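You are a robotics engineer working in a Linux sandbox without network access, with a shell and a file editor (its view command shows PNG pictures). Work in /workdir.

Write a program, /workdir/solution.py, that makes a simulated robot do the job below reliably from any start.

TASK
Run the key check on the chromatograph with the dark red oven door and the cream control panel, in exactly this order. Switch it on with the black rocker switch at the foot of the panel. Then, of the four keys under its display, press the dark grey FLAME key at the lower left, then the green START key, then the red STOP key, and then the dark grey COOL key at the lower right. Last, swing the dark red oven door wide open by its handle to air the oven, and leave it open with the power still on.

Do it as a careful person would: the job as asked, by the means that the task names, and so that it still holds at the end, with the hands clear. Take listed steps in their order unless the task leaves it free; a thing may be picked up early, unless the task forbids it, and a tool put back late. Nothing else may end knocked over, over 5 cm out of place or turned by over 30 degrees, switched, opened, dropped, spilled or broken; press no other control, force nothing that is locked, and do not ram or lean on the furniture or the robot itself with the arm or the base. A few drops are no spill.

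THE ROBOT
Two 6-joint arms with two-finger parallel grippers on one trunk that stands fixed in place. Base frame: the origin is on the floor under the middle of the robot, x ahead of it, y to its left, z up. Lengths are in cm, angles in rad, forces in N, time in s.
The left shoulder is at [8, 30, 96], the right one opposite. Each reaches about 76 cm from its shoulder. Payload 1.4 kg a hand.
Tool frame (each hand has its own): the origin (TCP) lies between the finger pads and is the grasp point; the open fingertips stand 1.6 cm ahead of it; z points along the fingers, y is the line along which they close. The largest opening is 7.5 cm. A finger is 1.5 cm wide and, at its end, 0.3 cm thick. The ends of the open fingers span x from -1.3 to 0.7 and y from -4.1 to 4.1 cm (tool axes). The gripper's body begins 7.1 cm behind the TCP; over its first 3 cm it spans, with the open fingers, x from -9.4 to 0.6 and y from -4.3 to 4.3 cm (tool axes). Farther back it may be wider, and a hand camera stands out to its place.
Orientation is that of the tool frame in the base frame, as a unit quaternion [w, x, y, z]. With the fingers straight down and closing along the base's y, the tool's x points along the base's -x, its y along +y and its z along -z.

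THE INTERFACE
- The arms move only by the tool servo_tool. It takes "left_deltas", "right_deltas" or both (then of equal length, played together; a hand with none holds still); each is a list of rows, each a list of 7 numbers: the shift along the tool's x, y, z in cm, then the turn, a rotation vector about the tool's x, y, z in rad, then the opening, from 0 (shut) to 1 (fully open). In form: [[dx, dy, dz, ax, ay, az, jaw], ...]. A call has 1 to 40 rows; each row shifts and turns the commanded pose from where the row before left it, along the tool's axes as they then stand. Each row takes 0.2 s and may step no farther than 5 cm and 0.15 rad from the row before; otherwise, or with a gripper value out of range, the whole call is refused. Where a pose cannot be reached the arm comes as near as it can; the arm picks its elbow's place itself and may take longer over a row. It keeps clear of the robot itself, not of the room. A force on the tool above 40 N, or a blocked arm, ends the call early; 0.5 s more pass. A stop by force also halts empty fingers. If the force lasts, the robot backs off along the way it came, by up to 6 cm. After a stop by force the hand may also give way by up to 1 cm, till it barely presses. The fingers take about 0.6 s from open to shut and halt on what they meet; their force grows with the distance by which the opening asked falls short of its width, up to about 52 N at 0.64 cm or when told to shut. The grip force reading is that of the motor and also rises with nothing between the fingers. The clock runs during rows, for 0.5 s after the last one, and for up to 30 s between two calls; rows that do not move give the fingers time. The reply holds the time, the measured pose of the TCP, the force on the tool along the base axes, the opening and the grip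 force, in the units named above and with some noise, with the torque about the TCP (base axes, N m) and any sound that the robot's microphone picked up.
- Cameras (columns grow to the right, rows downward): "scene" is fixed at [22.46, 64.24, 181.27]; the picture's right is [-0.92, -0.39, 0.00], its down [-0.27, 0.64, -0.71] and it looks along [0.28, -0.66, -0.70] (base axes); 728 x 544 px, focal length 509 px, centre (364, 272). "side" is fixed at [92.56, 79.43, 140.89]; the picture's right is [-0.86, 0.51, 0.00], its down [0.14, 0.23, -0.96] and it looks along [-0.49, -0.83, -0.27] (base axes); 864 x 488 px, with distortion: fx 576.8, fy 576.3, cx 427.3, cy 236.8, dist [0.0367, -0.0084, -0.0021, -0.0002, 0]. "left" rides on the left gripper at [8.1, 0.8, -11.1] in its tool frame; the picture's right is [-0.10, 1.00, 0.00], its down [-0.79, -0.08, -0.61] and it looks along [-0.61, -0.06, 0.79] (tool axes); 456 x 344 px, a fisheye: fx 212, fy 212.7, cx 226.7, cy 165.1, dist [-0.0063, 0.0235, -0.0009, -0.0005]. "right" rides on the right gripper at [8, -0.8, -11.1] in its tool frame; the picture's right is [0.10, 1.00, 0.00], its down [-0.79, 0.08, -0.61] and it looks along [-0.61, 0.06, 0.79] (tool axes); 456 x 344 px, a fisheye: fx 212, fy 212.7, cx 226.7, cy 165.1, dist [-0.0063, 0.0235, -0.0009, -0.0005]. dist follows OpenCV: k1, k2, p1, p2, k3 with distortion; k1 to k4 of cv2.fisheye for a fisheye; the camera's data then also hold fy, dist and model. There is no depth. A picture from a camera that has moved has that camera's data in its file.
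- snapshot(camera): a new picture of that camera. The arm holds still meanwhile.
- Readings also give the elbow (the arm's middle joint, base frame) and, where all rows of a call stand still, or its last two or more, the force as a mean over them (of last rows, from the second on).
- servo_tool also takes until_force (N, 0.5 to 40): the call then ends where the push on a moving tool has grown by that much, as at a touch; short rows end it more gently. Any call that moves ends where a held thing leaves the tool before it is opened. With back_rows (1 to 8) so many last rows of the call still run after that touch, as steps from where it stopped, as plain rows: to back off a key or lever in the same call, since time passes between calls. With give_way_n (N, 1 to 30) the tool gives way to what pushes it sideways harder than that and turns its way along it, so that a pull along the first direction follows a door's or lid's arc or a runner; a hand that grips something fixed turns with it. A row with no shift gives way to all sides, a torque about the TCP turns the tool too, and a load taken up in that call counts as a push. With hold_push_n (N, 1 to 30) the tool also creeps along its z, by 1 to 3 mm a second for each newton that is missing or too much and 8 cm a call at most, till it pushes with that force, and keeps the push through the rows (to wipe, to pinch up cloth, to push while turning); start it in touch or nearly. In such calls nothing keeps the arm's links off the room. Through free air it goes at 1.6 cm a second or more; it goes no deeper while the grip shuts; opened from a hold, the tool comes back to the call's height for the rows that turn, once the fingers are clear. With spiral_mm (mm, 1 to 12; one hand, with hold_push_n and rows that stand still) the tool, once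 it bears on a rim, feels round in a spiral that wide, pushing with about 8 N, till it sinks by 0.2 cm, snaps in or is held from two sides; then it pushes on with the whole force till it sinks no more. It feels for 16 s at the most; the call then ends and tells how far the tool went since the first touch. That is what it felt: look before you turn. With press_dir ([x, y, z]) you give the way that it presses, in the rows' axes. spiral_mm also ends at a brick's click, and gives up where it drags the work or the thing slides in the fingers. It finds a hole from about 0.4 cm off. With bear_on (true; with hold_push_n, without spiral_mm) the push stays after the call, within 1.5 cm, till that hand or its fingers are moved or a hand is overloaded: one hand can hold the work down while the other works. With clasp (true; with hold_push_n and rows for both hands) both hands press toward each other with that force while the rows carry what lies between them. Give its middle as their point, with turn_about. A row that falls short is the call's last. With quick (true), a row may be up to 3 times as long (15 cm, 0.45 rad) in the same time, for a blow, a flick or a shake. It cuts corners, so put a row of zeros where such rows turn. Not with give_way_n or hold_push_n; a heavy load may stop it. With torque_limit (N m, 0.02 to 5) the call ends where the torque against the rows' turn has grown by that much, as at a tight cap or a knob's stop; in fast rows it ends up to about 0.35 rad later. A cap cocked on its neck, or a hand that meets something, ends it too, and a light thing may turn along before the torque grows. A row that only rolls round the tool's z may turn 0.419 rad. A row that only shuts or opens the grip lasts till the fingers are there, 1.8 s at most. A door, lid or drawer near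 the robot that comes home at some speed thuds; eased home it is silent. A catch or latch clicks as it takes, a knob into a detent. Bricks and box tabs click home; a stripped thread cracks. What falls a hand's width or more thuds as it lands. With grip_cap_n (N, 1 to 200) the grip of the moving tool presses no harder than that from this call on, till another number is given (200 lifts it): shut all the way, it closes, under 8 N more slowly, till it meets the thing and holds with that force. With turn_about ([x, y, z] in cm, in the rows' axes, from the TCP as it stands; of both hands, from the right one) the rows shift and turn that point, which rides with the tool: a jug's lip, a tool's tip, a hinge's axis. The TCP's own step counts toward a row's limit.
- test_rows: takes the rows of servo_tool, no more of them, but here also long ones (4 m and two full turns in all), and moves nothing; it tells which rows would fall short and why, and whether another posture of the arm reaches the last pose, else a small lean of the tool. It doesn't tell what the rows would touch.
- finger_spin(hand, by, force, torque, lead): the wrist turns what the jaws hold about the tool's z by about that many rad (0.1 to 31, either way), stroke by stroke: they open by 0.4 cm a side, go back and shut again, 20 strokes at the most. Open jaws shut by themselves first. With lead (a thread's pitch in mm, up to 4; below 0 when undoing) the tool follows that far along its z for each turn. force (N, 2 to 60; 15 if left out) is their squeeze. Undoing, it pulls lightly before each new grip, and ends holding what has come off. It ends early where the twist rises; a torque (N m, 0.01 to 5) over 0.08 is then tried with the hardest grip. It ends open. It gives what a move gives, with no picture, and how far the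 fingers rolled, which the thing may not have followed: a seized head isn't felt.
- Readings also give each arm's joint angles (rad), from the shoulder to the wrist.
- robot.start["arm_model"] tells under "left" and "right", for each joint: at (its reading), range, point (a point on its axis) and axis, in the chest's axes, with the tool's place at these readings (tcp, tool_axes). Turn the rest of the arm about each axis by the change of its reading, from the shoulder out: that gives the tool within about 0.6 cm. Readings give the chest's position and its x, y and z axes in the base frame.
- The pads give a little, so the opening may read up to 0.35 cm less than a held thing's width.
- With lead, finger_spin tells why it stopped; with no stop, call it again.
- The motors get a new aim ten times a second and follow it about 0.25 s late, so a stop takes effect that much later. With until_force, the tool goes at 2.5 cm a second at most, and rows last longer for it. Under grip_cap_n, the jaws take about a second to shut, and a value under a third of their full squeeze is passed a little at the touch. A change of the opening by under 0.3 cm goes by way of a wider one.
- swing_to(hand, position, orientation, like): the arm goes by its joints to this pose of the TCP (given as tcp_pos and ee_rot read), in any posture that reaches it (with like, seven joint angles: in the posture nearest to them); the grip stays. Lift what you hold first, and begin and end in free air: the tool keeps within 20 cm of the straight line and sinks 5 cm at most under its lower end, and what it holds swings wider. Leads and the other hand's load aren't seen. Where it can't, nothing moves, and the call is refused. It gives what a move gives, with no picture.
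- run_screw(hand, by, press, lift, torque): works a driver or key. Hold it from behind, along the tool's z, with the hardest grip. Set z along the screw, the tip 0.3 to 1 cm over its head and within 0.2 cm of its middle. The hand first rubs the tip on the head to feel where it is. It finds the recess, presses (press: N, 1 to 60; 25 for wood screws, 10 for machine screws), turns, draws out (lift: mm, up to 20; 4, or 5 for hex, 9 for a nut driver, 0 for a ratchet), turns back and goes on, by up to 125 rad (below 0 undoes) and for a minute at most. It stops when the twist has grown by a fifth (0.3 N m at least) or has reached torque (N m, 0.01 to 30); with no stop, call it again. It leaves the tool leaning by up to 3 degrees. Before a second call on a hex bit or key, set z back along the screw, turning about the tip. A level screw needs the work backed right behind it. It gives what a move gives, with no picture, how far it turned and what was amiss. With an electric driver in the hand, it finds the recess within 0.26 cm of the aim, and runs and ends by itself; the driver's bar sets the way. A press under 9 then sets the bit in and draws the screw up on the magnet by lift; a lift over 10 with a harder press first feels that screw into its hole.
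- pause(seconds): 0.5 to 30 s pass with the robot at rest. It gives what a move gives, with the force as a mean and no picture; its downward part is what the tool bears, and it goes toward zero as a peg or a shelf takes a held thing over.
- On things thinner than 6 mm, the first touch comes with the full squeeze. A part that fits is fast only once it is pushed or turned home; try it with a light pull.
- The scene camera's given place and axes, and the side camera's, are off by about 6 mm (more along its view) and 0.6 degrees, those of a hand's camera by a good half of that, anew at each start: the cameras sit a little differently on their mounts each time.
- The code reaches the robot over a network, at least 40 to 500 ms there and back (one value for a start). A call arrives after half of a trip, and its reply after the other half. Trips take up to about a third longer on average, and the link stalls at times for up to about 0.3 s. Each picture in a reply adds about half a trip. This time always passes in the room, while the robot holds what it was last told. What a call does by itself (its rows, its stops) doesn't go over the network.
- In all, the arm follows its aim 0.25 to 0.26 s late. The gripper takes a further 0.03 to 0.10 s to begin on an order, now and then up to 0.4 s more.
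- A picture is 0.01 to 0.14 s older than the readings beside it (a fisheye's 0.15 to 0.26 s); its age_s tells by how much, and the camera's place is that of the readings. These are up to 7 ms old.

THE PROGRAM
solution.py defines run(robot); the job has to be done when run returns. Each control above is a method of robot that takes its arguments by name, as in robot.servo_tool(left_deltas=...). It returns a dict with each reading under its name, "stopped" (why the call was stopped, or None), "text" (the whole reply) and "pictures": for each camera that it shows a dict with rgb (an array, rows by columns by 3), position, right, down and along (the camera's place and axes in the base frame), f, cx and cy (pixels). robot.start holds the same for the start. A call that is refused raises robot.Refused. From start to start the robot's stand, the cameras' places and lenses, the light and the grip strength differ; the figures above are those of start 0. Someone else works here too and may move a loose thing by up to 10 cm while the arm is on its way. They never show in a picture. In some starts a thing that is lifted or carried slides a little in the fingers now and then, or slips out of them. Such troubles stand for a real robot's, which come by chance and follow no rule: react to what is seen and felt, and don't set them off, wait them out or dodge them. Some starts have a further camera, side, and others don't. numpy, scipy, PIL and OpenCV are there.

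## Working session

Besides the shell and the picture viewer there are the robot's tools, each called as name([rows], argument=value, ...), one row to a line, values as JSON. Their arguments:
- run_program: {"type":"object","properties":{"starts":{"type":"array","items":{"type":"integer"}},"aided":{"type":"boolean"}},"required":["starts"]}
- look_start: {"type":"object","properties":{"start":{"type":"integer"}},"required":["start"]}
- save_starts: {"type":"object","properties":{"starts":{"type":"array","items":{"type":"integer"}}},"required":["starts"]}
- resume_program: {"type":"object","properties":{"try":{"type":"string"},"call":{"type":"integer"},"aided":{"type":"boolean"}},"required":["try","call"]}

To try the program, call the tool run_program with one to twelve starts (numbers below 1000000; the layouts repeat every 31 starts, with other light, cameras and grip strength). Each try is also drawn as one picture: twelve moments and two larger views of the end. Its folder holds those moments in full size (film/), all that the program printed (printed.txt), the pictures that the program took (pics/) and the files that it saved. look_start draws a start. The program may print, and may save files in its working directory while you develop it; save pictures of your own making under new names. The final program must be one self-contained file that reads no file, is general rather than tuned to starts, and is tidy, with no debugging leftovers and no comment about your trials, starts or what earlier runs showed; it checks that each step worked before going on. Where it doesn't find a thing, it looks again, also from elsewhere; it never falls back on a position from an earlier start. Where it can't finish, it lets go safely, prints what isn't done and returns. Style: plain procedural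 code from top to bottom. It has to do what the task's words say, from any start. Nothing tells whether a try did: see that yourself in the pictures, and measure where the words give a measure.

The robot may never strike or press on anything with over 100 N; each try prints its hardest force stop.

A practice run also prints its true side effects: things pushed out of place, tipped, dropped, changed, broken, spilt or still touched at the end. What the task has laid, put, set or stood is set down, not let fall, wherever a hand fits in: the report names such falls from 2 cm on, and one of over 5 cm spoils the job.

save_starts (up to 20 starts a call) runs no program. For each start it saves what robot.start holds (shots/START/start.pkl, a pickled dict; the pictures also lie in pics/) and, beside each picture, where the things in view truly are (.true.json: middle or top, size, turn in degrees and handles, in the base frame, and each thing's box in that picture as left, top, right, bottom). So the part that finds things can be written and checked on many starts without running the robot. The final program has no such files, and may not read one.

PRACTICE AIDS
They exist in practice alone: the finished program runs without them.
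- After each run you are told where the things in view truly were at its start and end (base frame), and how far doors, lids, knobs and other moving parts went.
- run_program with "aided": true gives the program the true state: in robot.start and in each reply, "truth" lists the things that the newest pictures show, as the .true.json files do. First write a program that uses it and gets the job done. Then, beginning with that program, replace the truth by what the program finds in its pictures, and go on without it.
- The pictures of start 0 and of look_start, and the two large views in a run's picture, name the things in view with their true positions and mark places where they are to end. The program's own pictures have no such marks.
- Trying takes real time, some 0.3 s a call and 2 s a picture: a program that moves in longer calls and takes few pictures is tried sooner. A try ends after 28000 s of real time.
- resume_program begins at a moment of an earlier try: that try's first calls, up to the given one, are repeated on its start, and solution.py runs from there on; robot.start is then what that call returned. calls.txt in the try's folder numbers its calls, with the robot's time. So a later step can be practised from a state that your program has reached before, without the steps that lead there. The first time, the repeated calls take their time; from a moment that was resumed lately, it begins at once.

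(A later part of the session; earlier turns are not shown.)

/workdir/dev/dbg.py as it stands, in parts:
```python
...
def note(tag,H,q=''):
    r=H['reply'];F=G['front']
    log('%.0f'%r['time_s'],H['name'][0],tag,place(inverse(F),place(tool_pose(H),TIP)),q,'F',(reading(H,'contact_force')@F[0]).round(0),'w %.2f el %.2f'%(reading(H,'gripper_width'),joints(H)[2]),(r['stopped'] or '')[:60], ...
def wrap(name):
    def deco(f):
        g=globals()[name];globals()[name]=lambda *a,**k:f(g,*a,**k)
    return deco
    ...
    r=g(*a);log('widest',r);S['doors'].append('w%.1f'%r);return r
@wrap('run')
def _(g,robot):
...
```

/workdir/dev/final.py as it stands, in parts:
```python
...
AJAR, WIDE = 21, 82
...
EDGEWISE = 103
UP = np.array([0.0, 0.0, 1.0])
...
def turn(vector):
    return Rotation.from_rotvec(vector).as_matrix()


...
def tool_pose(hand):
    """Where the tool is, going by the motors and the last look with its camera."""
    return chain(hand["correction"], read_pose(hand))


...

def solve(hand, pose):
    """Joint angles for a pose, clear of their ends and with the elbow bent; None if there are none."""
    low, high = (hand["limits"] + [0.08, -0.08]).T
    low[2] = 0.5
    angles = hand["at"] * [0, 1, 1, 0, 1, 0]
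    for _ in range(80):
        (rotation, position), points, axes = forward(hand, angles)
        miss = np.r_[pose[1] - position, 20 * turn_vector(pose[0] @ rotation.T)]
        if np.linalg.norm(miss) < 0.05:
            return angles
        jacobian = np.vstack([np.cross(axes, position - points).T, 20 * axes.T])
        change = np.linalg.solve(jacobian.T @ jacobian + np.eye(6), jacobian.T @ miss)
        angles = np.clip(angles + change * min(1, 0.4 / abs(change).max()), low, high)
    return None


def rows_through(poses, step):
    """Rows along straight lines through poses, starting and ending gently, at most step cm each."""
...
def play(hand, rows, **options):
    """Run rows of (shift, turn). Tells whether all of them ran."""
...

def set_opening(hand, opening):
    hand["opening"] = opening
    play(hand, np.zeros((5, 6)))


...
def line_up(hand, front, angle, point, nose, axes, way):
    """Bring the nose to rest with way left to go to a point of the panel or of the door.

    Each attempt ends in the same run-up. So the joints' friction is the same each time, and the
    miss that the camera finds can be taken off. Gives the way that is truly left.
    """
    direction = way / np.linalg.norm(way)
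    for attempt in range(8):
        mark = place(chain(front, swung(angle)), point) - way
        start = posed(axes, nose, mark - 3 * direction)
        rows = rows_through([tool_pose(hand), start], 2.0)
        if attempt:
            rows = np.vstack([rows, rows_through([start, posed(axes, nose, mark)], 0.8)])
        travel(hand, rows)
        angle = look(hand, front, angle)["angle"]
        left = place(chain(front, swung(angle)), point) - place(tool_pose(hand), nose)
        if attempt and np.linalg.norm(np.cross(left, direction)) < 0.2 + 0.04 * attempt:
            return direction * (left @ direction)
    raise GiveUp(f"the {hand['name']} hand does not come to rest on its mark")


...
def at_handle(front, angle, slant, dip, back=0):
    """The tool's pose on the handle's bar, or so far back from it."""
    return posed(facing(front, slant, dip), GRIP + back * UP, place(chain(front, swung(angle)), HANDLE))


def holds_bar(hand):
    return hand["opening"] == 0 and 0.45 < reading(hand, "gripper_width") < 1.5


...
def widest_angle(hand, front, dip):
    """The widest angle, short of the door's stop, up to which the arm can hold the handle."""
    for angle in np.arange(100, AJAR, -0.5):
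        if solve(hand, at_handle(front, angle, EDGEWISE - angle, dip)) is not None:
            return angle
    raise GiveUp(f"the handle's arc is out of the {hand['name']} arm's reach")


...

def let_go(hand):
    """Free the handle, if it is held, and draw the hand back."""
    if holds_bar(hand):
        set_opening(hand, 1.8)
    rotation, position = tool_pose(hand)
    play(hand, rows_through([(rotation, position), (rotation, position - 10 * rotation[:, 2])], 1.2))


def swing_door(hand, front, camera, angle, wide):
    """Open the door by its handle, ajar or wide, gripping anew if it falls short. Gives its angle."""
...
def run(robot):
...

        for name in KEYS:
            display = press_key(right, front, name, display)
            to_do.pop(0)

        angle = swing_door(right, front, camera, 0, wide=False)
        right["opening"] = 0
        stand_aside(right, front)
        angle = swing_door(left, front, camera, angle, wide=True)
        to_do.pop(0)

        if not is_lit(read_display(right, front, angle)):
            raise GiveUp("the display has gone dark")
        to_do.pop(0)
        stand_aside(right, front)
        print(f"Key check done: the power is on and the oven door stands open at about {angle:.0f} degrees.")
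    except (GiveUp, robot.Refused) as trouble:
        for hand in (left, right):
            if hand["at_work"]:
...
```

run_program(starts=[8,0,1,2], aided=true)

```text
start 8: the program ran to its end; ended at 249 s after 128 calls; force stops 0; side effects: none; picture: runs/015_start8/film.png
truly, at the start (base frame, cm): flame chromatograph power switch middle [66.8, -21.6, 94.2], turned to -0.0 degrees (shut 0.0, open 20.0); flame chromatograph flame key middle [68.4, -20.2, 118.7], slid to -0.0 (shut 0.0, open 0.2); flame chromatograph start key middle [68.4, -20.2, 121.7], slid to -0.0 (shut 0.0, open 0.2); flame chromatograph stop key middle [65.3, -23.3, 121.7], slid to -0.0 (shut 0.0, open 0.2); flame chromatograph cool key middle [65.3, -23.3, 118.7], slid to -0.0 (shut 0.0, open 0.2); flame chromatograph oven door middle [87.6, -3.8, 110.6], turned to 0.0 degrees (shut 0.0, open 105.0); autosampler vial middle [67.0, -41.4, 89.7], turned -135.0 degrees; autosampler vial middle [66.8, -44.5, 89.7], turned -135.0 degrees; vial rack middle [70.0, -43.1, 88.5], turned -138.0 degrees; autosampler vial middle [71.6, -43.2, 89.7], turned -135.0 degrees; autosampler vial middle [71.4, -46.3, 89.7], turned -135.0 degrees; bench paper middle [71.9, -47.6, 87.5], its own corners [[69.7, -36.1, 87.5], [60.8, -44.2, 87.6], [74.1, -59.0, 87.5], [83.1, -51.0, 87.5]], 100% lying open; spares upper drawer middle [79.8, -31.9, 73.4], slid to 0.0 (shut 0.0, open 36.0)
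truly, at the end (base frame, cm): flame chromatograph power switch middle [66.8, -21.6, 94.4], turned to 20.0 degrees (shut 0.0, open 20.0); flame chromatograph flame key middle [68.4, -20.2, 118.7], slid to -0.0 (shut 0.0, open 0.2); flame chromatograph start key middle [68.4, -20.2, 121.7], slid to -0.0 (shut 0.0, open 0.2); flame chromatograph stop key middle [65.3, -23.3, 121.7], slid to -0.0 (shut 0.0, open 0.2); flame chromatograph cool key middle [65.3, -23.3, 118.7], slid to -0.0 (shut 0.0, open 0.2); flame chromatograph oven door middle [85.6, 25.3, 110.6], turned to 91.0 degrees (shut 0.0, open 105.0); autosampler vial middle [67.0, -41.4, 89.7], turned -135.0 degrees; autosampler vial middle [70.2, -38.5, 89.7], turned -135.0 degrees; autosampler vial middle [66.8, -44.5, 89.7], turned -135.0 degrees; vial rack middle [70.0, -43.1, 88.5], turned -138.0 degrees; autosampler vial middle [71.6, -43.2, 89.7], turned -135.0 degrees; autosampler vial middle [71.4, -46.3, 89.7], turned -135.0 degrees; autosampler vial middle [69.8, -47.8, 89.7], turned -135.0 degrees; autosampler vial middle [74.7, -43.4, 89.7], turned -135.0 degrees; bench paper middle [71.9, -47.6, 87.5], its own corners [[69.7, -36.1, 87.5], [60.8, -44.2, 87.6], [74.1, -59.0, 87.5], [83.1, -51.0, 87.5]], 100% lying open
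truly, parts that move: flame chromatograph power switch turns from 0 (shut) to 20 (open) degrees: -0 at the start, -0 to 20 on the way, 20 at the end; flame chromatograph flame key slides from 0 (shut) to 2 (open) mm: -0 at the start, -0 to 2 on the way, -0 at the end; flame chromatograph start key slides from 0 (shut) to 2 (open) mm: -0 at the start, -0 to 2 on the way, -0 at the end; flame chromatograph stop key slides from 0 (shut) to 2 (open) mm: -0 at the start, -0 to 2 on the way, -0 at the end; flame chromatograph cool key slides from 0 (shut) to 2 (open) mm: -0 at the start, -0 to 2 on the way, -0 at the end; flame chromatograph oven door turns from 0 (shut) to 105 (open) degrees: 0 at the start, 0 to 91.1 on the way, 91 at the end; spares upper drawer slides from 0 (shut) to 360 (open) mm: 0 at the start, 0 to 0 on the way, 0 at the end; spares lower drawer slides from 0 (shut) to 360 (open) mm: 0 at the start, 0 to 0 on the way, 0 at the end
Key check done: the power is on and the oven door stands open at about 90 degrees.
{'looks': 32, 'fail': 0, 'share': 0.89, 'clicks': [1, 1, 1, 1, 1], 'ups': [6, 4, 2, 2, 5, 2, 2], 'doors': [19, 'w91.0', 90], 'stops': 1, 'disp': ['0.00', '0.41', '0.47', '0.88', '0.44', '0.43']}

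start 0: the program ran to its end; ended at 239 s after 134 calls; force stops 0; side effects: none; picture: runs/015_start0/film.png
truly, at the start (base frame, cm): flame chromatograph power switch middle [59.7, -21.6, 94.2], turned to -0.0 degrees (shut 0.0, open 20.0); flame chromatograph flame key middle [61.4, -20.2, 118.7], slid to -0.0 (shut 0.0, open 0.2); flame chromatograph start key middle [61.4, -20.2, 121.7], slid to -0.0 (shut 0.0, open 0.2); flame chromatograph stop key middle [58.2, -23.3, 121.7], slid to -0.0 (shut 0.0, open 0.2); flame chromatograph cool key middle [58.2, -23.3, 118.7], slid to -0.0 (shut 0.0, open 0.2); flame chromatograph oven door middle [80.6, -3.8, 110.6], turned to 0.0 degrees (shut 0.0, open 105.0); autosampler vial middle [59.9, -41.4, 89.7], turned -135.0 degrees; autosampler vial middle [59.7, -44.5, 89.7], turned -135.0 degrees; vial rack middle [62.9, -43.1, 88.5], turned -138.0 degrees; autosampler vial middle [64.5, -43.2, 89.7], turned -135.0 degrees; autosampler vial middle [62.7, -47.8, 89.7], turned -135.0 degrees; autosampler vial middle [64.3, -46.3, 89.7], turned -135.0 degrees; bench paper middle [64.8, -47.6, 87.5], its own corners [[62.6, -36.1, 87.5], [53.7, -44.2, 87.6], [67.1, -59.0, 87.5], [76.0, -51.0, 87.5]], 100% lying open; autosampler vial middle [67.6, -43.4, 89.7], turned -135.0 degrees; spares upper drawer middle [72.8, -31.9, 73.4], slid to 0.0 (shut 0.0, open 36.0)
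truly, at the end (base frame, cm): flame chromatograph power switch middle [59.7, -21.6, 94.4], turned to 20.0 degrees (shut 0.0, open 20.0); flame chromatograph flame key middle [61.4, -20.2, 118.7], slid to -0.0 (shut 0.0, open 0.2); flame chromatograph start key middle [61.4, -20.2, 121.7], slid to -0.0 (shut 0.0, open 0.2); flame chromatograph stop key middle [58.2, -23.3, 121.7], slid to -0.0 (shut 0.0, open 0.2); flame chromatograph cool key middle [58.2, -23.3, 118.7], slid to -0.0 (shut 0.0, open 0.2); flame chromatograph oven door middle [80.0, 26.8, 110.6], turned to 96.5 degrees (shut 0.0, open 105.0); autosampler vial middle [59.9, -41.4, 89.7], turned -135.0 degrees; autosampler vial middle [63.2, -38.5, 89.7], turned -135.0 degrees; autosampler vial middle [59.7, -44.5, 89.7], turned -135.0 degrees; vial rack middle [62.9, -43.1, 88.5], turned -138.0 degrees; autosampler vial middle [64.5, -43.2, 89.7], turned -135.0 degrees; autosampler vial middle [64.3, -46.3, 89.7], turned -135.0 degrees; autosampler vial middle [67.6, -43.4, 89.7], turned -135.0 degrees; autosampler vial middle [62.7, -47.8, 89.7], turned -135.0 degrees; bench paper middle [64.8, -47.6, 87.5], its own corners [[62.6, -36.1, 87.5], [53.7, -44.2, 87.6], [67.1, -59.0, 87.5], [76.0, -51.0, 87.5]], 100% lying open
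truly, parts that move: flame chromatograph power switch turns from 0 (shut) to 20 (open) degrees: -0 at the start, -0 to 20 on the way, 20 at the end; flame chromatograph flame key slides from 0 (shut) to 2 (open) mm: -0 at the start, -0 to 2 on the way, -0 at the end; flame chromatograph start key slides from 0 (shut) to 2 (open) mm: -0 at the start, -0 to 2 on the way, -0 at the end; flame chromatograph stop key slides from 0 (shut) to 2 (open) mm: -0 at the start, -0 to 2 on the way, -0 at the end; flame chromatograph cool key slides from 0 (shut) to 2 (open) mm: -0 at the start, -0 to 2 on the way, -0 at the end; flame chromatograph oven door turns from 0 (shut) to 105 (open) degrees: 0 at the start, 0 to 98.3 on the way, 96.5 at the end; spares upper drawer slides from 0 (shut) to 360 (open) mm: 0 at the start, 0 to 0 on the way, 0 at the end; spares lower drawer slides from 0 (shut) to 360 (open) mm: 0 at the start, 0 to 0 on the way, 0 at the end
Key check done: the power is on and the oven door stands open at about 95 degrees.
{'looks': 33, 'fail': 0, 'share': 0.85, 'clicks': [1, 1, 1, 1, 1], 'ups': [5, 3, 4, 3, 4, 2, 3], 'doors': [20, 'w97.5', 95], 'stops': 0, 'disp': ['0.00', '0.52', '0.49', '0.93', '0.47', '0.45']}

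start 1: the program ran to its end; ended at 224 s after 125 calls; force stops 0; side effects: none; picture: runs/015_start1/film.png
truly, at the start (base frame, cm): flame chromatograph power switch middle [59.7, -14.6, 94.2], turned to -0.0 degrees (shut 0.0, open 20.0); flame chromatograph flame key middle [61.4, -13.1, 118.7], slid to -0.0 (shut 0.0, open 0.2); flame chromatograph start key middle [61.4, -13.1, 121.7], slid to -0.0 (shut 0.0, open 0.2); flame chromatograph stop key middle [58.2, -16.2, 121.7], slid to -0.0 (shut 0.0, open 0.2); flame chromatograph cool key middle [58.2, -16.2, 118.7], slid to -0.0 (shut 0.0, open 0.2); flame chromatograph oven door middle [80.6, 3.3, 110.6], turned to 0.0 degrees (shut 0.0, open 105.0); autosampler vial middle [59.9, -34.3, 89.7], turned -135.0 degrees; autosampler vial middle [59.7, -37.5, 89.7], turned -135.0 degrees; vial rack middle [62.9, -36.1, 88.5], turned -138.0 degrees; autosampler vial middle [62.7, -40.7, 89.7], turned -135.0 degrees; autosampler vial middle [64.3, -39.2, 89.7], turned -135.0 degrees; bench paper middle [64.8, -40.5, 87.5], its own corners [[62.6, -29.1, 87.5], [53.7, -37.1, 87.6], [67.1, -52.0, 87.5], [76.0, -43.9, 87.5]], 100% lying open; mouse mat middle [35.1, -72.6, 87.6], turned -135.0 degrees
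truly, at the end (base frame, cm): flame chromatograph power switch middle [59.7, -14.6, 94.4], turned to 20.0 degrees (shut 0.0, open 20.0); flame chromatograph flame key middle [61.4, -13.1, 118.7], slid to -0.0 (shut 0.0, open 0.2); flame chromatograph start key middle [61.4, -13.1, 121.7], slid to -0.0 (shut 0.0, open 0.2); flame chromatograph stop key middle [58.2, -16.2, 121.7], slid to -0.0 (shut 0.0, open 0.2); flame chromatograph cool key middle [58.2, -16.2, 118.7], slid to -0.0 (shut 0.0, open 0.2); flame chromatograph oven door middle [79.8, 33.7, 110.6], turned to 95.9 degrees (shut 0.0, open 105.0); autosampler vial middle [63.2, -31.4, 89.7], turned -135.0 degrees; autosampler vial middle [59.9, -34.3, 89.7], turned -135.0 degrees; autosampler vial middle [59.7, -37.5, 89.7], turned -135.0 degrees; vial rack middle [62.9, -36.1, 88.5], turned -138.0 degrees; autosampler vial middle [64.5, -36.1, 89.7], turned -135.0 degrees; autosampler vial middle [67.6, -36.3, 89.7], turned -135.0 degrees; autosampler vial middle [64.3, -39.2, 89.7], turned -135.0 degrees; autosampler vial middle [62.7, -40.7, 89.7], turned -135.0 degrees; bench paper middle [64.8, -40.5, 87.5], its own corners [[62.6, -29.1, 87.5], [53.7, -37.1, 87.6], [67.1, -52.0, 87.5], [76.0, -43.9, 87.5]], 100% lying open
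truly, parts that move: flame chromatograph power switch turns from 0 (shut) to 20 (open) degrees: -0 at the start, -0 to 20 on the way, 20 at the end; flame chromatograph flame key slides from 0 (shut) to 2 (open) mm: -0 at the start, -0 to 2 on the way, -0 at the end; flame chromatograph start key slides from 0 (shut) to 2 (open) mm: -0 at the start, -0 to 2 on the way, -0 at the end; flame chromatograph stop key slides from 0 (shut) to 2 (open) mm: -0 at the start, -0 to 2 on the way, -0 at the end; flame chromatograph cool key slides from 0 (shut) to 2 (open) mm: -0 at the start, -0 to 2 on the way, -0 at the end; flame chromatograph oven door turns from 0 (shut) to 105 (open) degrees: 0 at the start, 0 to 95.9 on the way, 95.9 at the end; spares upper drawer slides from 0 (shut) to 360 (open) mm: 0 at the start, 0 to 0 on the way, 0 at the end; spares lower drawer slides from 0 (shut) to 360 (open) mm: 0 at the start, 0 to 0 on the way, 0 at the end
Key check done: the power is on and the oven door stands open at about 94 degrees.
{'looks': 30, 'fail': 0, 'share': 0.81, 'clicks': [1, 1, 1, 1, 1], 'ups': [3, 3, 3, 3, 3, 3, 3], 'doors': [20, 'w95.0', 94], 'stops': 2, 'disp': ['0.00', '0.51', '0.56', '0.97', '0.55', '0.50']}

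start 2: the program ran to its end; ended at 248 s after 130 calls; force stops 0; side effects: none; picture: runs/015_start2/film.png
truly, at the start (base frame, cm): flame chromatograph power switch middle [63.2, -18.1, 94.2], turned to -0.0 degrees (shut 0.0, open 20.0); flame chromatograph flame key middle [64.9, -16.7, 118.7], slid to -0.0 (shut 0.0, open 0.2); flame chromatograph start key middle [64.9, -16.7, 121.7], slid to -0.0 (shut 0.0, open 0.2); flame chromatograph stop key middle [61.8, -19.8, 121.7], slid to -0.0 (shut 0.0, open 0.2); flame chromatograph cool key middle [61.8, -19.8, 118.7], slid to -0.0 (shut 0.0, open 0.2); flame chromatograph oven door middle [84.1, -0.3, 110.6], turned to 0.0 degrees (shut 0.0, open 105.0); autosampler vial middle [63.4, -37.9, 89.7], turned -135.0 degrees; autosampler vial middle [63.3, -41.0, 89.7], turned -135.0 degrees; vial rack middle [66.5, -39.6, 88.5], turned -138.0 degrees; autosampler vial middle [66.2, -44.3, 89.7], turned -135.0 degrees; autosampler vial middle [67.9, -42.8, 89.7], turned -135.0 degrees; bench paper middle [68.4, -44.1, 87.5], its own corners [[66.1, -32.6, 87.5], [57.2, -40.6, 87.6], [70.6, -55.5, 87.5], [79.5, -47.5, 87.5]], 100% lying open; spares upper drawer middle [76.3, -28.4, 73.4], slid to 0.0 (shut 0.0, open 36.0)
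truly, at the end (base frame, cm): flame chromatograph power switch middle [63.2, -18.1, 94.4], turned to 20.0 degrees (shut 0.0, open 20.0); flame chromatograph flame key middle [64.9, -16.7, 118.7], slid to -0.0 (shut 0.0, open 0.2); flame chromatograph start key middle [64.9, -16.7, 121.7], slid to -0.0 (shut 0.0, open 0.2); flame chromatograph stop key middle [61.8, -19.8, 121.7], slid to -0.0 (shut 0.0, open 0.2); flame chromatograph cool key middle [61.8, -19.8, 118.7], slid to -0.0 (shut 0.0, open 0.2); flame chromatograph oven door middle [81.6, 28.3, 110.6], turned to 88.8 degrees (shut 0.0, open 105.0); autosampler vial middle [63.4, -37.9, 89.7], turned -135.0 degrees; autosampler vial middle [66.7, -34.9, 89.7], turned -135.0 degrees; autosampler vial middle [63.3, -41.0, 89.7], turned -135.0 degrees; vial rack middle [66.5, -39.6, 88.5], turned -138.0 degrees; autosampler vial middle [68.0, -39.7, 89.7], turned -135.0 degrees; autosampler vial middle [67.9, -42.8, 89.7], turned -135.0 degrees; autosampler vial middle [66.2, -44.3, 89.7], turned -135.0 degrees; autosampler vial middle [71.1, -39.8, 89.7], turned -135.0 degrees; bench paper middle [68.4, -44.1, 87.5], its own corners [[66.1, -32.6, 87.5], [57.2, -40.6, 87.6], [70.6, -55.5, 87.5], [79.5, -47.5, 87.5]], 100% lying open
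truly, parts that move: flame chromatograph power switch turns from 0 (shut) to 20 (open) degrees: -0 at the start, -0 to 20 on the way, 20 at the end; flame chromatograph flame key slides from 0 (shut) to 2 (open) mm: -0 at the start, -0 to 2 on the way, -0 at the end; flame chromatograph start key slides from 0 (shut) to 2 (open) mm: -0 at the start, -0 to 2 on the way, -0 at the end; flame chromatograph stop key slides from 0 (shut) to 2 (open) mm: -0 at the start, -0 to 2 on the way, -0 at the end; flame chromatograph cool key slides from 0 (shut) to 2 (open) mm: -0 at the start, -0 to 2 on the way, -0 at the end; flame chromatograph oven door turns from 0 (shut) to 105 (open) degrees: 0 at the start, 0 to 90.8 on the way, 88.8 at the end; spares upper drawer slides from 0 (shut) to 360 (open) mm: 0 at the start, 0 to 0 on the way, 0 at the end; spares lower drawer slides from 0 (shut) to 360 (open) mm: 0 at the start, 0 to 0 on the way, 0 at the end
Key check done: the power is on and the oven door stands open at about 88 degrees.
{'looks': 32, 'fail': 0, 'share': 0.79, 'clicks': [1, 1, 1, 1, 1], 'ups': [4, 3, 3, 4, 4, 2, 3], 'doors': [19, 'w90.0', 88], 'stops': 0, 'disp': ['0.00', '0.50', '0.53', '0.97', '0.52', '0.53']}
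```

```bash
cd /workdir; cut -c1-220 runs/015_start2/log.txt
```

```text
front [ 64.84 -15.89 120.04] scene
9 r look [ -2.03 -13.36  13.6 ] v0 fit 0.96 1542 a=0.0 F [2. 1. 0.] w 0.00 el 1.53  
14 r look [ -1.44 -24.47   5.9 ] v1 fit 0.94 660 a=0.0 F [1. 1. 1.] w 0.00 el 1.59  
19 r look [ -0.99 -25.3    2.67] v2 fit 0.87 575 a=0.0 F [-2.  2.  0.] w 0.00 el 1.57  
24 r look [ -0.8  -26.06   2.7 ] v3 fit 0.86 517 a=0.0 F [-3. -2. -0.] w 0.00 el 1.59  
30 r look [ -1.02 -25.09   2.95] v4 fit 0.85 571 a=0.0 F [-5. -1. -1.] w 0.00 el 1.58  
35 r play [ -0.01 -25.04   0.81]  F [-3.  0.  5.] w 0.00 el 1.61  powe=20 heard: click
41 r display [-1.72  6.52  7.16] v5 fit 0.96 1475 a=0.0 F [ 5. -4.  1.] w 0.00 el 1.11  powe=20
lit 0.40 like 0.00
46 r look [-3.85 -1.08  5.41] v6 fit 0.88 1791 a=0.0 F [-0.  1. -1.] w 0.00 el 1.28  powe=20
51 r look [-3.22 -2.51  2.22] v7 fit 0.91 1965 a=0.0 F [-3.  1. -1.] w 0.00 el 1.27  powe=20
56 r look [-3.28 -1.61  2.25] v8 fit 0.90 1873 a=0.0 F [-6.  1. -2.] w 0.00 el 1.25  powe=20
60 r play [-2.46 -1.69  0.37]  F [-2. -0.  5.] w 0.00 el 1.27  powe=20 flam=0.2 heard: click
65 r display [-0.47  5.62  7.12] v9 fit 0.95 1426 a=0.0 F [-1. -3.  0.] w 0.00 el 1.24  powe=20
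lit 0.58 like 0.50
69 r look [-3.68  2.44  5.87] v10 fit 0.94 1576 a=0.0 F [ 6. -2.  1.] w 0.00 el 1.14  powe=20
73 r look [-3.38  1.08  1.94] v11 fit 0.90 1717 a=0.0 F [-4.  0. -1.] w 0.00 el 1.10  powe=20
78 r look [-3.08  1.44  2.31] v12 fit 0.89 1685 a=0.0 F [-5.  1. -2.] w 0.00 el 1.14  powe=20
83 r play [-2.4   1.21  0.43]  F [-5.  1.  4.] w 0.00 el 1.15  powe=20 star=0.2 heard: click
87 r display [-0.07  5.87  7.15] v13 fit 0.95 1420 a=0.0 F [ 1. -2. -0.] w 0.00 el 1.24  powe=20
lit 0.44 like 0.53
91 r look [0.6  2.98 5.76] v14 fit 0.92 1376 a=0.0 F [-0.  2.  0.] w 0.00 el 1.40  powe=20
95 r look [1.26 1.05 2.16] v15 fit 0.86 1488 a=0.0 F [-3.  2. -0.] w 0.00 el 1.41  powe=20
100 r look [1.18 1.15 2.17] v16 fit 0.86 1495 a=0.0 F [-5.  1. -0.] w 0.00 el 1.41  powe=20
105 r look [1.3  1.6  2.33] v17 fit 0.88 1529 a=0.0 F [-3. -0. -1.] w 0.00 el 1.40  powe=20
109 r play [2.04 1.61 0.42]  F [-2. -1.  5.] w 0.00 el 1.41  powe=20 stop=0.2 heard: click
115 r display [0.48 6.4  7.25] v18 fit 0.95 1336 a=0.0 F [ 4. -3.  0.] w 0.00 el 1.27  powe=20
lit 0.44 like 0.97
119 r look [ 0.47 -0.78  5.5 ] v19 fit 0.86 1543 a=0.0 F [-0.  2. -1.] w 0.00 el 1.52  powe=20
123 r look [ 1.11 -2.35  2.18] v20 fit 0.85 1680 a=0.0 F [-4.  0. -1.] w 0.00 el 1.52  powe=20
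128 r look [ 1.2  -2.    2.24] v21 fit 0.89 1729 a=0.0 F [-4. -0.  0.] w 0.00 el 1.52  powe=20
133 r look [ 1.39 -1.25  2.31] v22 fit 0.88 1628 a=0.0 F [-3. -1. -1.] w 0.00 el 1.53  powe=20
137 r play [ 2.07 -1.13  0.37]  F [-3. -0.  4.] w 0.00 el 1.53  powe=20 cool=0.2 heard: click
142 r display [0.2  6.32 7.27] v23 fit 0.95 1339 a=0.0 F [ 4. -3.  1.] w 0.00 el 1.26  powe=20
lit 0.56 like 0.52
147 r look [ -3.68 -18.27  11.62] v24 fit 0.94 1224 a=0.0 F [0. 2. 0.] w 2.79 el 1.67  powe=20
151 r look [ -7.69 -19.19   7.81] v25 fit 0.89 1214 a=0.0 F [ 5. -0.  2.] w 2.79 el 1.40  powe=20
156 r look [ -8.83 -18.47   4.51] v26 fit 0.88 1197 a=0.0 F [6. 0. 2.] w 2.79 el 1.25  powe=20
159 r play [-10.05 -18.47   1.53]  F [ 7. -1.  2.] w 2.79 el 1.09  powe=20
160 r play [-10.02 -18.48   1.41] ang -0.3 F [4. 1. 3.] w 0.87 el 1.09  powe=20
165 r play [-11.23 -18.15   8.48] ang 10.5 F [ 0. -1. -1.] w 0.87 el 1.12  powe=20 oven=10.1
170 r play [-13.37 -17.73  14.79] ang 20.5 F [ 7.  0. -1.] w 0.87 el 0.95  powe=20 oven=20.1
172 r play [-13.68 -18.03  15.58]  F [ 5.  1. -0.] w 1.77 el 0.95  powe=20 oven=20.3
door seen 19
184 l look [-10.86 -18.68  25.82] v28 fit 0.84 1339 a=21.0 F [-1.  2.  0.] w 2.82 el 2.35  powe=20 oven=20.9
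188 l look [-11.2  -19.45  21.06] v29 fit 0.85 1380 a=21.0 F [1. 1. 4.] w 2.82 el 2.14  powe=20 oven=20.9
193 l look [-11.84 -18.22  18.13] v30 fit 0.79 1259 a=21.2 F [1. 1. 4.] w 2.82 el 1.97  powe=20 oven=20.9
198 l look [-12.19 -18.87  17.9 ] v31 fit 0.79 1274 a=21.1 F [1. 1. 4.] w 2.82 el 1.96  powe=20 oven=20.9
200 l play [-13.22 -18.43  15.22]  F [2. 2. 4.] w 2.82 el 1.80  powe=20 oven=20.8
202 l play [-13.42 -18.49  15.27] ang 21.1 F [1. 1. 4.] w 0.87 el 1.80  powe=20 oven=20.4
widest 90.0
208 l play [-16.33 -18.27  20.98] ang 30.7 F [ 2. -0. -4.] w 0.87 el 2.01  powe=20 oven=29.7
213 l play [-20.49 -17.96  26.74] ang 41.3 F [ 4. -0.  1.] w 0.87 el 2.10  powe=20 oven=40.4
218 l play [-26.99 -17.47  32.5 ] ang 53.9 F [11.  4. 11.] w 0.87 el 2.04  powe=20 oven=53.6
222 l play [-36.53 -16.74  37.  ] ang 69.1 F [7. 4. 8.] w 0.87 el 1.78  powe=20 oven=70
228 l play [-45.04 -16.1   38.72] ang 81.5 F [9. 4. 8.] w 0.87 el 1.32  powe=20 oven=83
231 l play [-49.61 -15.74  38.86] ang 88.2 F [11.  3. 11.] w 0.90 el 0.76  powe=20 oven=89.7
233 l play [-50.52 -15.63  38.78] ang 89.5 F [1. 3. 6.] w 0.90 el 0.52  powe=20 oven=90.8
235 l play [-50.77 -15.55  38.87]  F [-5.  4.  3.] w 1.80 el 0.48  powe=20 oven=90.5
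door seen 88
243 r display [-2.36  6.73  8.16] v33 fit 0.91 986 a=72.9 F [ 6. -4.  1.] w 0.00 el 1.11  powe=20 oven=88.8
lit 0.43 like 0.53
```

View /workdir/runs/015_start2/film.png

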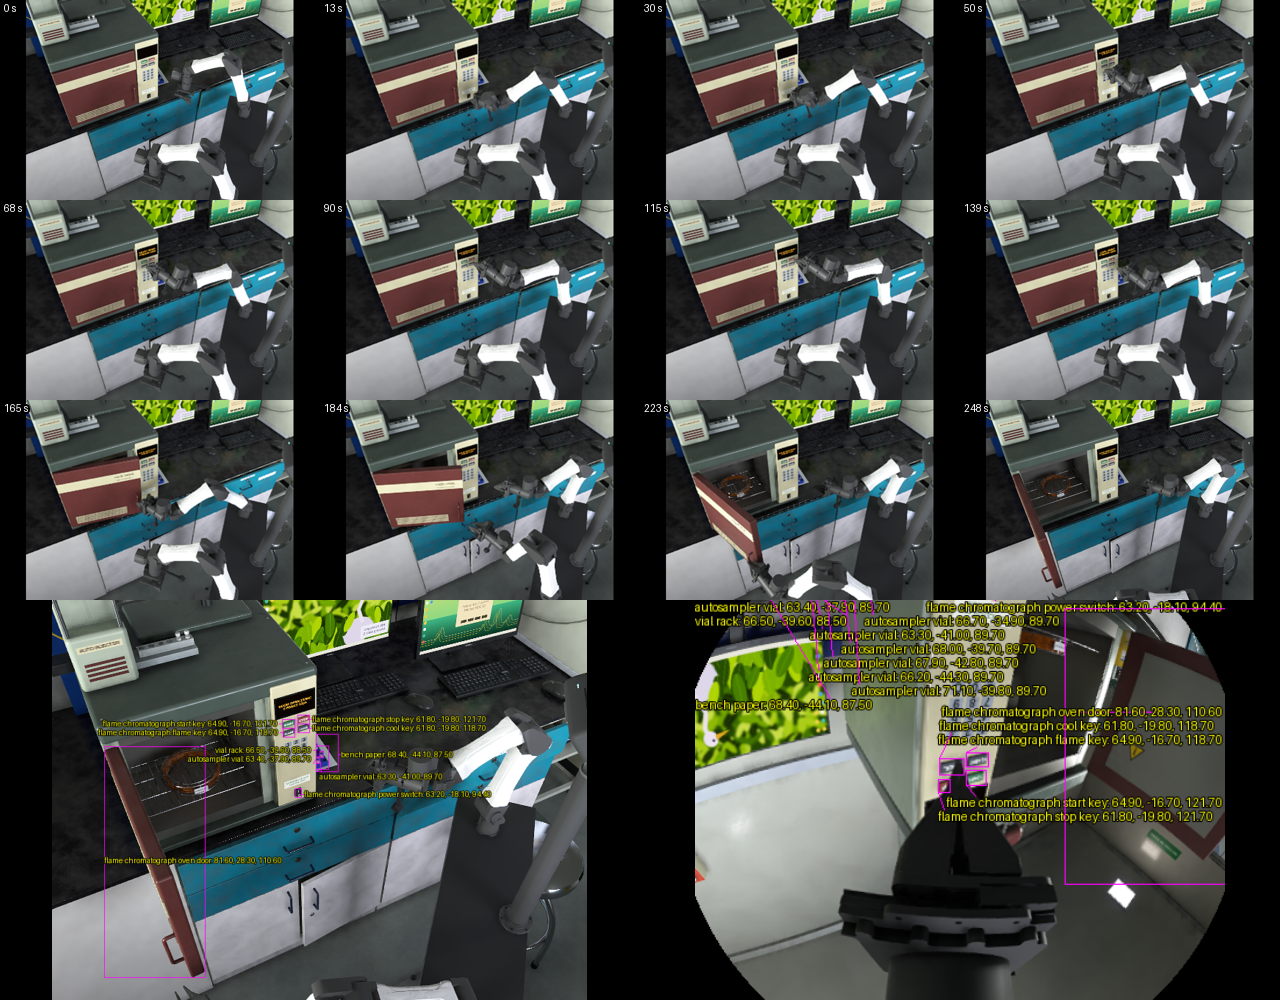

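```bash
cd /workdir; for s in 0 1 8; do echo == $s; grep -n "STOP" runs/015_start$s/log.txt | cut -c1-260; sed -n '/widest/,$p' runs/015_start$s/log.txt | cut -c1-200; done; sed -n 400,412p dev/final.py
```

```text
== 0
widest 97.5
200 l play [-17.04 -18.51  21.53] ang 32.0 F [ 1.  1. -3.] w 0.89 el 2.14  powe=20 oven=31.5
204 l play [-22.05 -18.4   27.38] ang 43.6 F [ 1. -0. -1.] w 0.89 el 2.26  powe=20 oven=43.1
209 l play [-28.83 -18.15  32.49] ang 56.2 F [5. 2. 3.] w 0.89 el 2.22  powe=20 oven=55.9
214 l play [-36.51 -17.83  35.81] ang 68.7 F [5. 2. 4.] w 0.89 el 2.00  powe=20 oven=68.8
219 l play [-44.83 -17.35  37.39] ang 81.3 F [5. 2. 4.] w 0.89 el 1.61  powe=20 oven=81.6
224 l play [-52.9  -16.91  37.1 ] ang 93.3 F [8. 2. 4.] w 0.89 el 0.96  powe=20 oven=93.8
226 l play [-55.89 -18.27  36.56] ang 97.9 F [-0.  1.  1.] w 0.89 el 0.38  powe=20 oven=98.3
228 l play [-55.92 -17.87  36.63]  F [-0.  1. -0.] w 1.78 el 0.36  powe=20 oven=97.6
door seen 95
236 r display [-0.07  5.74  7.72] v34 fit 0.90 982 a=78.5 F [ 3. -2.  2.] w 0.00 el 1.58  powe=20 oven=96.5
lit 0.43 like 0.45
== 1
57:209 l play STOP [-53.54 -14.93  37.09] ang 94.3 F [9. 5. 3.] w 0.89 el 0.37  powe=20 oven=94.1 left hand out of reach, approached as far as the arm can: row 1 (row 1: the arm can't take
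58:211 l play STOP [-53.63 -14.94  37.03] ang 94.4 F [3. 6. 2.] w 0.89 el 0.32  powe=20 oven=94 left hand out of reach, approached as far as the arm can: row 4 (row 4: the arm can't take
widest 95.0
182 l play [-17.2  -17.6   21.77] ang 32.5 F [-0.  0. -4.] w 0.89 el 2.33  powe=20 oven=32.2
187 l play [-22.58 -17.02  27.96] ang 44.7 F [4. 2. 2.] w 0.89 el 2.39  powe=20 oven=44.5
192 l play [-28.87 -16.5   32.65] ang 56.4 F [4. 4. 2.] w 0.89 el 2.27  powe=20 oven=56.4
197 l play [-36.76 -15.91  35.98] ang 69.1 F [5. 4. 3.] w 0.89 el 1.98  powe=20 oven=69.6
202 l play [-44.79 -15.41  37.45] ang 81.2 F [9. 6. 2.] w 0.89 el 1.53  powe=20 oven=82
206 l play [-52.43 -14.98  37.36] ang 92.6 F [11.  5.  3.] w 0.89 el 0.73  powe=20 oven=93.4
208 l play [-53.06 -12.93  37.03] ang 93.6 F [7. 7. 2.] w 0.89 el 0.36  powe=20 oven=94.2
209 l play STOP [-53.54 -14.93  37.09] ang 94.3 F [9. 5. 3.] w 0.89 el 0.37  powe=20 oven=94.1 left hand out of reach, approached as far as the arm can: row 1 (row 1: the arm can't take
211 l play STOP [-53.63 -14.94  37.03] ang 94.4 F [3. 6. 2.] w 0.89 el 0.32  powe=20 oven=94 left hand out of reach, approached as far as the arm can: row 4 (row 4: the arm can't take
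212 l play [-53.82 -15.14  37.11]  F [-2.  3.  2.] w 1.78 el 0.33  powe=20 oven=93.6
door seen 94
220 r display [1.17 6.12 7.47] v31 fit 0.93 995 a=78.4 F [ 4. -3.  0.] w 0.00 el 1.45  powe=20 oven=95.9
lit 0.40 like 0.50
== 8
57:235 l play STOP [-51.45 -21.78  37.08] ang 91.1 F [-4. -3. -4.] w 0.87 el 0.32  powe=20 oven=91.1 left hand out of reach, approached as far as the arm can: row 21 (row 21: the arm is stret
widest 91.0
210 l play [-17.15 -18.79  21.36] ang 31.9 F [-0.  0. -5.] w 0.87 el 1.81  powe=20 oven=31.7
215 l play [-22.22 -19.03  27.1 ] ang 43.4 F [-1. -0. -4.] w 0.87 el 1.94  powe=20 oven=43.1
220 l play [-28.58 -19.26  31.96] ang 55.4 F [ 1.  1. -4.] w 0.87 el 1.93  powe=20 oven=55.2
225 l play [-35.24 -19.4   35.04] ang 66.4 F [6. 1. 2.] w 0.87 el 1.73  powe=20 oven=66.1
230 l play [-43.28 -19.45  36.99] ang 78.8 F [ 6. -0.  3.] w 0.87 el 1.34  powe=20 oven=78.6
235 l play STOP [-51.45 -21.78  37.08] ang 91.1 F [-4. -3. -4.] w 0.87 el 0.32  powe=20 oven=91.1 left hand out of reach, approached as far as the arm can: row 21 (row 21: the arm is stret
237 l play [-51.8  -19.37  37.29]  F [-4. -1. -2.] w 1.77 el 0.34  powe=20 oven=91
door seen 90
245 r display [-1.51  6.88  7.33] v33 fit 0.92 985 a=72.9 F [ 5. -3.  3.] w 0.00 el 1.01  powe=20 oven=91
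lit 0.40 like 0.43
    start = robot.start
    model = start["arm_model"][name]
    chest = np.array(start["chest axes"], float).T, np.array(start["chest position"], float)
    used = np.linalg.norm(model["axis"], axis=1) > 0.5
    axes = np.array(model["axis"], float)[used] @ chest[0].T
    tool = Rotation.from_matrix(np.array(model["tool_axes"]).T).as_matrix(), np.array(model["tcp"])
    hand = dict(robot=robot, name=name, reply=start, opening=7.5, at_work=False, used=used,
                at=np.array(model["at"])[used], limits=np.array(model["range"])[used],
                points=place(chest, model["point"])[used], tool=chain(chest, tool),
                axes=axes / np.linalg.norm(axes, axis=1, keepdims=True),
                correction=(np.eye(3), np.zeros(3)))
    hand["camera"] = camera_seat(hand, prepared(start["pictures"][name]))
    return hand
```

```bash
cd /workdir; for s in 8 0; do echo == $s; sed -n '1,/widest/p' runs/015_start$s/log.txt | cut -c1-150 | grep -v -e display -e lit; done
```

```text
== 8
front [ 67.08 -21.31 119.58] scene
9 r look [  0.81 -12.91  13.63] v0 fit 0.97 1466 a=0.0 F [ 5. -0. -1.] w 0.00 el 1.62  
14 r look [ -1.79 -24.99   6.27] v1 fit 0.96 665 a=0.0 F [4. 1. 2.] w 0.00 el 1.49  
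19 r look [ -1.19 -24.76   2.65] v2 fit 0.91 647 a=0.0 F [0. 1. 1.] w 0.00 el 1.42  
24 r look [ -0.87 -25.47   2.61] v3 fit 0.91 582 a=0.0 F [-2.  2.  0.] w 0.00 el 1.44  
28 r look [ -0.87 -25.6    2.74] v4 fit 0.92 587 a=0.0 F [-2. -1. -1.] w 0.00 el 1.45  
33 r look [ -0.88 -25.54   2.91] v5 fit 0.96 624 a=0.0 F [-5. -1. -2.] w 0.00 el 1.45  
38 r look [ -0.84 -25.15   2.75] v6 fit 0.93 612 a=0.0 F [-5. -1. -1.] w 0.00 el 1.45  
42 r play [  0.02 -24.93   0.7 ]  F [ 0. -1.  5.] w 0.00 el 1.44  powe=20 heard: click
53 r look [-3.67 -1.47  5.45] v8 fit 0.95 1929 a=0.0 F [ 1.  1. -1.] w 0.00 el 1.15  powe=20
58 r look [-3.46 -2.07  2.71] v9 fit 0.96 2023 a=0.0 F [-0. -0.  1.] w 0.00 el 1.07  powe=20
65 r look [-3.39 -2.33  2.16] v10 fit 0.95 2050 a=0.0 F [-6.  1. -2.] w 0.00 el 1.09  powe=20
69 r look [-3.16 -1.55  2.42] v11 fit 0.94 1974 a=0.0 F [-4. -0. -1.] w 0.00 el 1.09  powe=20
74 r play [-2.43 -1.58  0.29]  F [-2. -2.  4.] w 0.00 el 1.08  powe=20 flam=0.2 heard: click
83 r look [-3.54  2.41  5.65] v13 fit 0.95 1610 a=0.0 F [ 6. -3.  1.] w 0.00 el 0.98  powe=20
87 r look [-3.47  1.64  2.82] v14 fit 0.93 1737 a=0.0 F [-0. -0. -0.] w 0.00 el 0.90  powe=20
93 r play [-2.63  0.91  0.28]  F [-0. -2.  4.] w 0.00 el 0.92  powe=20 star=0.2 heard: click
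101 r look [0.39 3.01 6.07] v16 fit 0.97 1421 a=0.0 F [-1.  2.  0.] w 0.00 el 1.27  powe=20
106 r look [1.61 1.39 2.11] v17 fit 0.93 1620 a=0.0 F [ 1. -0.  0.] w 0.00 el 1.26  powe=20
110 r play [2.29 1.32 0.33]  F [-0. -0.  5.] w 0.00 el 1.25  powe=20 stop=0.2 heard: click
119 r look [ 0.05 -0.99  5.84] v19 fit 0.91 1676 a=0.0 F [0. 1. 0.] w 0.00 el 1.39  powe=20
123 r look [ 1.53 -1.91  2.3 ] v20 fit 0.93 1758 a=0.0 F [ 1. -1.  1.] w 0.00 el 1.38  powe=20
128 r look [ 1.22 -2.04  2.19] v21 fit 0.94 1808 a=0.0 F [ 1. -1. -0.] w 0.00 el 1.38  powe=20
133 r look [ 1.09 -1.93  2.28] v22 fit 0.94 1782 a=0.0 F [-0. -2. -0.] w 0.00 el 1.38  powe=20
138 r look [ 1.19 -1.77  2.25] v23 fit 0.93 1761 a=0.0 F [-2. -1.  0.] w 0.00 el 1.37  powe=20
143 r play [ 1.98 -1.79  0.33]  F [ 2. -3.  7.] w 0.00 el 1.36  powe=20 cool=0.2 heard: click
153 r look [ -4.37 -18.29  12.42] v25 fit 0.95 1359 a=0.0 F [-1.  1. -0.] w 2.79 el 1.57  powe=20
157 r look [ -7.68 -19.04   8.11] v26 fit 0.91 1310 a=0.0 F [6. 1. 3.] w 2.79 el 1.29  powe=20
162 r look [ -8.81 -18.56   4.4 ] v27 fit 0.90 1252 a=0.0 F [ 6. -0.  3.] w 2.79 el 1.08  powe=20
165 r play [-10.   -18.56   1.69]  F [15. -1.  7.] w 2.79 el 0.86  powe=20
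167 r play [ -9.96 -18.55   1.68] ang 0.1 F [9. 0. 4.] w 0.87 el 0.86  powe=20
172 r play [-11.04 -18.44   8.29] ang 10.2 F [ 0.  0. -2.] w 0.87 el 0.95  powe=20 oven=9.4
176 r play [-13.38 -18.29  15.11] ang 20.9 F [ 9. -0. -0.] w 0.87 el 0.85  powe=20 oven=20.1
178 r play [-13.61 -18.5   15.69]  F [8. 0. 1.] w 1.77 el 0.85  powe=20 oven=20.2
door seen 19
191 l look [ -9.08 -19.23  25.24] v29 fit 0.89 1379 a=21.0 F [-1.  2. -1.] w 2.76 el 2.13  powe=20 oven=20.8
196 l look [-10.64 -19.57  20.74] v30 fit 0.90 1486 a=21.0 F [1. 1. 4.] w 2.76 el 1.89  powe=20 oven=20.8
200 l look [-12.23 -18.94  17.95] v31 fit 0.90 1431 a=21.0 F [1. 1. 5.] w 2.76 el 1.72  powe=20 oven=20.8
203 l play [-13.37 -18.3   15.07]  F [3. 1. 8.] w 2.76 el 1.53  powe=20 oven=20.8
205 l play [-13.43 -18.5   15.07] ang 20.9 F [2. 1. 5.] w 0.87 el 1.53  powe=20 oven=20.8
widest 91.0
== 0
front [ 60.15 -19.74 120.46] scene
8 r look [ -1.55 -13.49  13.43] v0 fit 0.97 1567 a=0.0 F [ 2. -0. -1.] w 0.00 el 1.78  
13 r look [ -2.37 -24.6    6.05] v1 fit 0.98 683 a=0.0 F [0. 2. 1.] w 0.00 el 1.87  
17 r look [ -0.89 -25.49   2.84] v2 fit 0.96 628 a=0.0 F [-2.  1.  0.] w 0.00 el 1.90  
22 r look [ -0.88 -25.47   2.72] v3 fit 0.96 619 a=0.0 F [-1.  0.  1.] w 0.00 el 1.90  
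26 r look [ -0.8  -25.58   2.72] v4 fit 0.96 597 a=0.0 F [-5. -2. -1.] w 0.00 el 1.91  
31 r look [ -0.8  -25.13   2.84] v5 fit 0.99 649 a=0.0 F [-4. -1. -1.] w 0.00 el 1.91  
35 r play [  0.09 -24.97   0.68]  F [-3.  1.  4.] w 0.00 el 1.93  powe=20 heard: click
46 r look [-4.15 -0.75  5.38] v7 fit 0.93 1914 a=0.0 F [3. 0. 1.] w 0.00 el 1.58  powe=20
50 r look [-3.68 -2.11  2.4 ] v8 fit 0.93 2055 a=0.0 F [-2. -0. -0.] w 0.00 el 1.58  powe=20
55 r look [-3.06 -1.6   2.23] v9 fit 0.92 1920 a=0.0 F [-4.  0. -1.] w 0.00 el 1.61  powe=20
59 r play [-2.44 -1.74  0.32]  F [-4.  1.  4.] w 0.00 el 1.62  powe=20 flam=0.2 heard: click
67 r look [-4.27  2.34  6.03] v11 fit 0.96 1653 a=0.0 F [ 4. -2.  2.] w 0.00 el 1.47  powe=20
71 r look [-3.35  1.47  1.9 ] v12 fit 0.95 1822 a=0.0 F [-4.  2. -1.] w 0.00 el 1.46  powe=20
76 r look [-3.17  1.19  2.4 ] v13 fit 0.95 1811 a=0.0 F [-4. -0. -0.] w 0.00 el 1.49  powe=20
80 r look [-3.02  1.42  2.26] v14 fit 0.94 1757 a=0.0 F [-4.  2. -0.] w 0.00 el 1.49  powe=20
84 r play [-2.18  1.61  0.33]  F [-2. -0.  5.] w 0.00 el 1.49  powe=20 star=0.2 heard: click
93 r look [0.11 2.82 5.81] v16 fit 0.97 1489 a=0.0 F [1. 0. 0.] w 0.00 el 1.67  powe=20
97 r look [1.18 1.01 2.03] v17 fit 0.94 1664 a=0.0 F [-4.  1. -0.] w 0.00 el 1.68  powe=20
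102 r look [1.28 1.31 2.21] v18 fit 0.94 1637 a=0.0 F [-4.  1. -1.] w 0.00 el 1.69  powe=20
106 r play [2.   1.31 0.36]  F [-3.  1.  6.] w 0.00 el 1.70  powe=20 stop=0.2 heard: click
115 r look [-0.57 -0.83  5.61] v20 fit 0.91 1677 a=0.0 F [ 1.  2. -0.] w 0.00 el 1.75  powe=20
119 r look [ 1.26 -2.4   2.13] v21 fit 0.91 1809 a=0.0 F [-3.  1. -1.] w 0.00 el 1.80  powe=20
124 r look [ 1.24 -1.9   2.26] v22 fit 0.90 1734 a=0.0 F [-2. -1.  0.] w 0.00 el 1.80  powe=20
128 r look [ 1.37 -1.35  2.29] v23 fit 0.91 1702 a=0.0 F [-4. -1. -1.] w 0.00 el 1.80  powe=20
132 r play [ 2.21 -1.22  0.27]  F [-1. -2.  6.] w 0.00 el 1.80  powe=20 cool=0.2 heard: click
142 r look [ -5.81 -17.72  11.86] v25 fit 0.94 1426 a=0.0 F [2. 2. 1.] w 2.81 el 1.88  powe=20
146 r look [ -7.53 -18.88   7.78] v26 fit 0.92 1271 a=0.0 F [4. 0. 2.] w 2.81 el 1.76  powe=20
150 r look [ -8.93 -18.44   4.54] v27 fit 0.91 1226 a=0.0 F [4. 0. 1.] w 2.81 el 1.64  powe=20
152 r play [-10.   -18.49   1.69]  F [ 6. -0.  2.] w 2.81 el 1.53  powe=20
154 r play [ -9.89 -18.46   1.62] ang -0.0 F [ 6. -0.  2.] w 0.89 el 1.53  powe=20
159 r play [-11.09 -18.41   8.63] ang 10.7 F [ 1.  1. -1.] w 0.89 el 1.54  powe=20 oven=10
164 r play [-13.25 -18.31  15.04] ang 20.8 F [ 6. -0. -1.] w 0.89 el 1.42  powe=20 oven=20.1
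165 r play [-13.56 -18.4   15.45]  F [ 5.  1. -0.] w 1.78 el 1.42  powe=20 oven=20.1
door seen 20
177 l look [-10.55 -18.7   26.92] v29 fit 0.85 1329 a=21.8 F [-1.  3. -1.] w 2.85 el 2.45  powe=20 oven=21.5
182 l look [-11.28 -19.42  21.35] v30 fit 0.88 1423 a=21.7 F [-1.  1.  3.] w 2.85 el 2.21  powe=20 oven=21.5
186 l look [-12.23 -18.87  18.28] v31 fit 0.91 1474 a=21.7 F [1. 0. 4.] w 2.85 el 2.05  powe=20 oven=21.5
190 l look [-12.59 -18.75  18.32] v32 fit 0.90 1441 a=21.7 F [1. 0. 4.] w 2.85 el 2.05  powe=20 oven=21.5
193 l play [-13.65 -18.29  15.78]  F [2. 0. 5.] w 2.85 el 1.91  powe=20 oven=21.5
195 l play [-13.64 -18.46  15.72] ang 21.9 F [2. 0. 4.] w 0.89 el 1.91  powe=20 oven=21.5
widest 97.5
```

```bash
cd /workdir; cp dev/final.py dev/final_v1.py; python3 - <<'E'
s=open('dev/final.py').read()
def rep(a,b):
    global s
    assert s.count(a)==1,(a,s.count(a))
    s=s.replace(a,b)
rep('''def solve(hand, pose):
    """Joint angles for a pose, clear of their ends and with the elbow bent; None if there are none."""
    low, high = (hand["limits"] + [0.08, -0.08]).T
    low[2] = 0.5
''','''def solve(hand, pose, bend=0.5):
    """Joint angles for a pose, clear of their ends and with some bend in the elbow; None if there are none."""
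    low, high = (hand["limits"] + [0.08, -0.08]).T
    low[2] = bend
''')
rep('''def set_opening(hand, opening):''','''def draw_back(hand, veer=0):
    """Draw the hand back along its fingers, or so many degrees to the left of that."""
    rotation, position = tool_pose(hand)
    way = -10 * rotation[:, 2] @ turn(UP * np.radians(veer))
    play(hand, rows_through([(rotation, position), (rotation, position + way)], 1.2))


def set_opening(hand, opening):''')
rep("for attempt in range(8):","for attempt in range(12):")
rep("at_handle(front, angle, EDGEWISE - angle, dip)) is not None","at_handle(front, angle, EDGEWISE - angle, dip), bend=0.3) is not None")
rep('''def let_go(hand):
    """Free the handle, if it is held, and draw the hand back."""
    if holds_bar(hand):
        set_opening(hand, 1.8)
    rotation, position = tool_pose(hand)
    play(hand, rows_through([(rotation, position), (rotation, position - 10 * rotation[:, 2])], 1.2))
''','''def let_go(hand, veer=0):
    """Free the handle, if it is held, and draw the hand back."""
    if holds_bar(hand):
        set_opening(hand, 1.8)
    draw_back(hand, veer)
''')
rep('''        let_go(hand)
        seen =''','''        let_go(hand, veer=25 if felt > WIDE else 0)  # held edgewise, the fingers must keep off the door's edge
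        seen =''')
rep('''        angle = swing_door(left, front, camera, angle, wide=True)
''','''        angle = swing_door(left, front, camera, angle, wide=True)
        draw_back(left)
''')
open('dev/final.py','w').write(s)
d=open('dev/dbg.py').read()
d=d.replace("@wrap('run')","""@wrap('draw_back')
def _(g,H,*a,**k):
    g(H,*a,**k);note('back',H)
@wrap('run')""")
open('dev/dbg.py','w').write(d)
E
cat dev/final.py dev/dbg.py > solution.py; python3 -c "
import numpy as np
from scipy.spatial.transform import Rotation as R
z=np.array([np.cos(np.radians(-34)),np.sin(np.radians(-34)),0]);w=-10*z@R.from_rotvec([0,0,np.radians(25)]).as_matrix();print(np.degrees(np.arctan2(w[1],w[0])))"
```

```text
121.0
```

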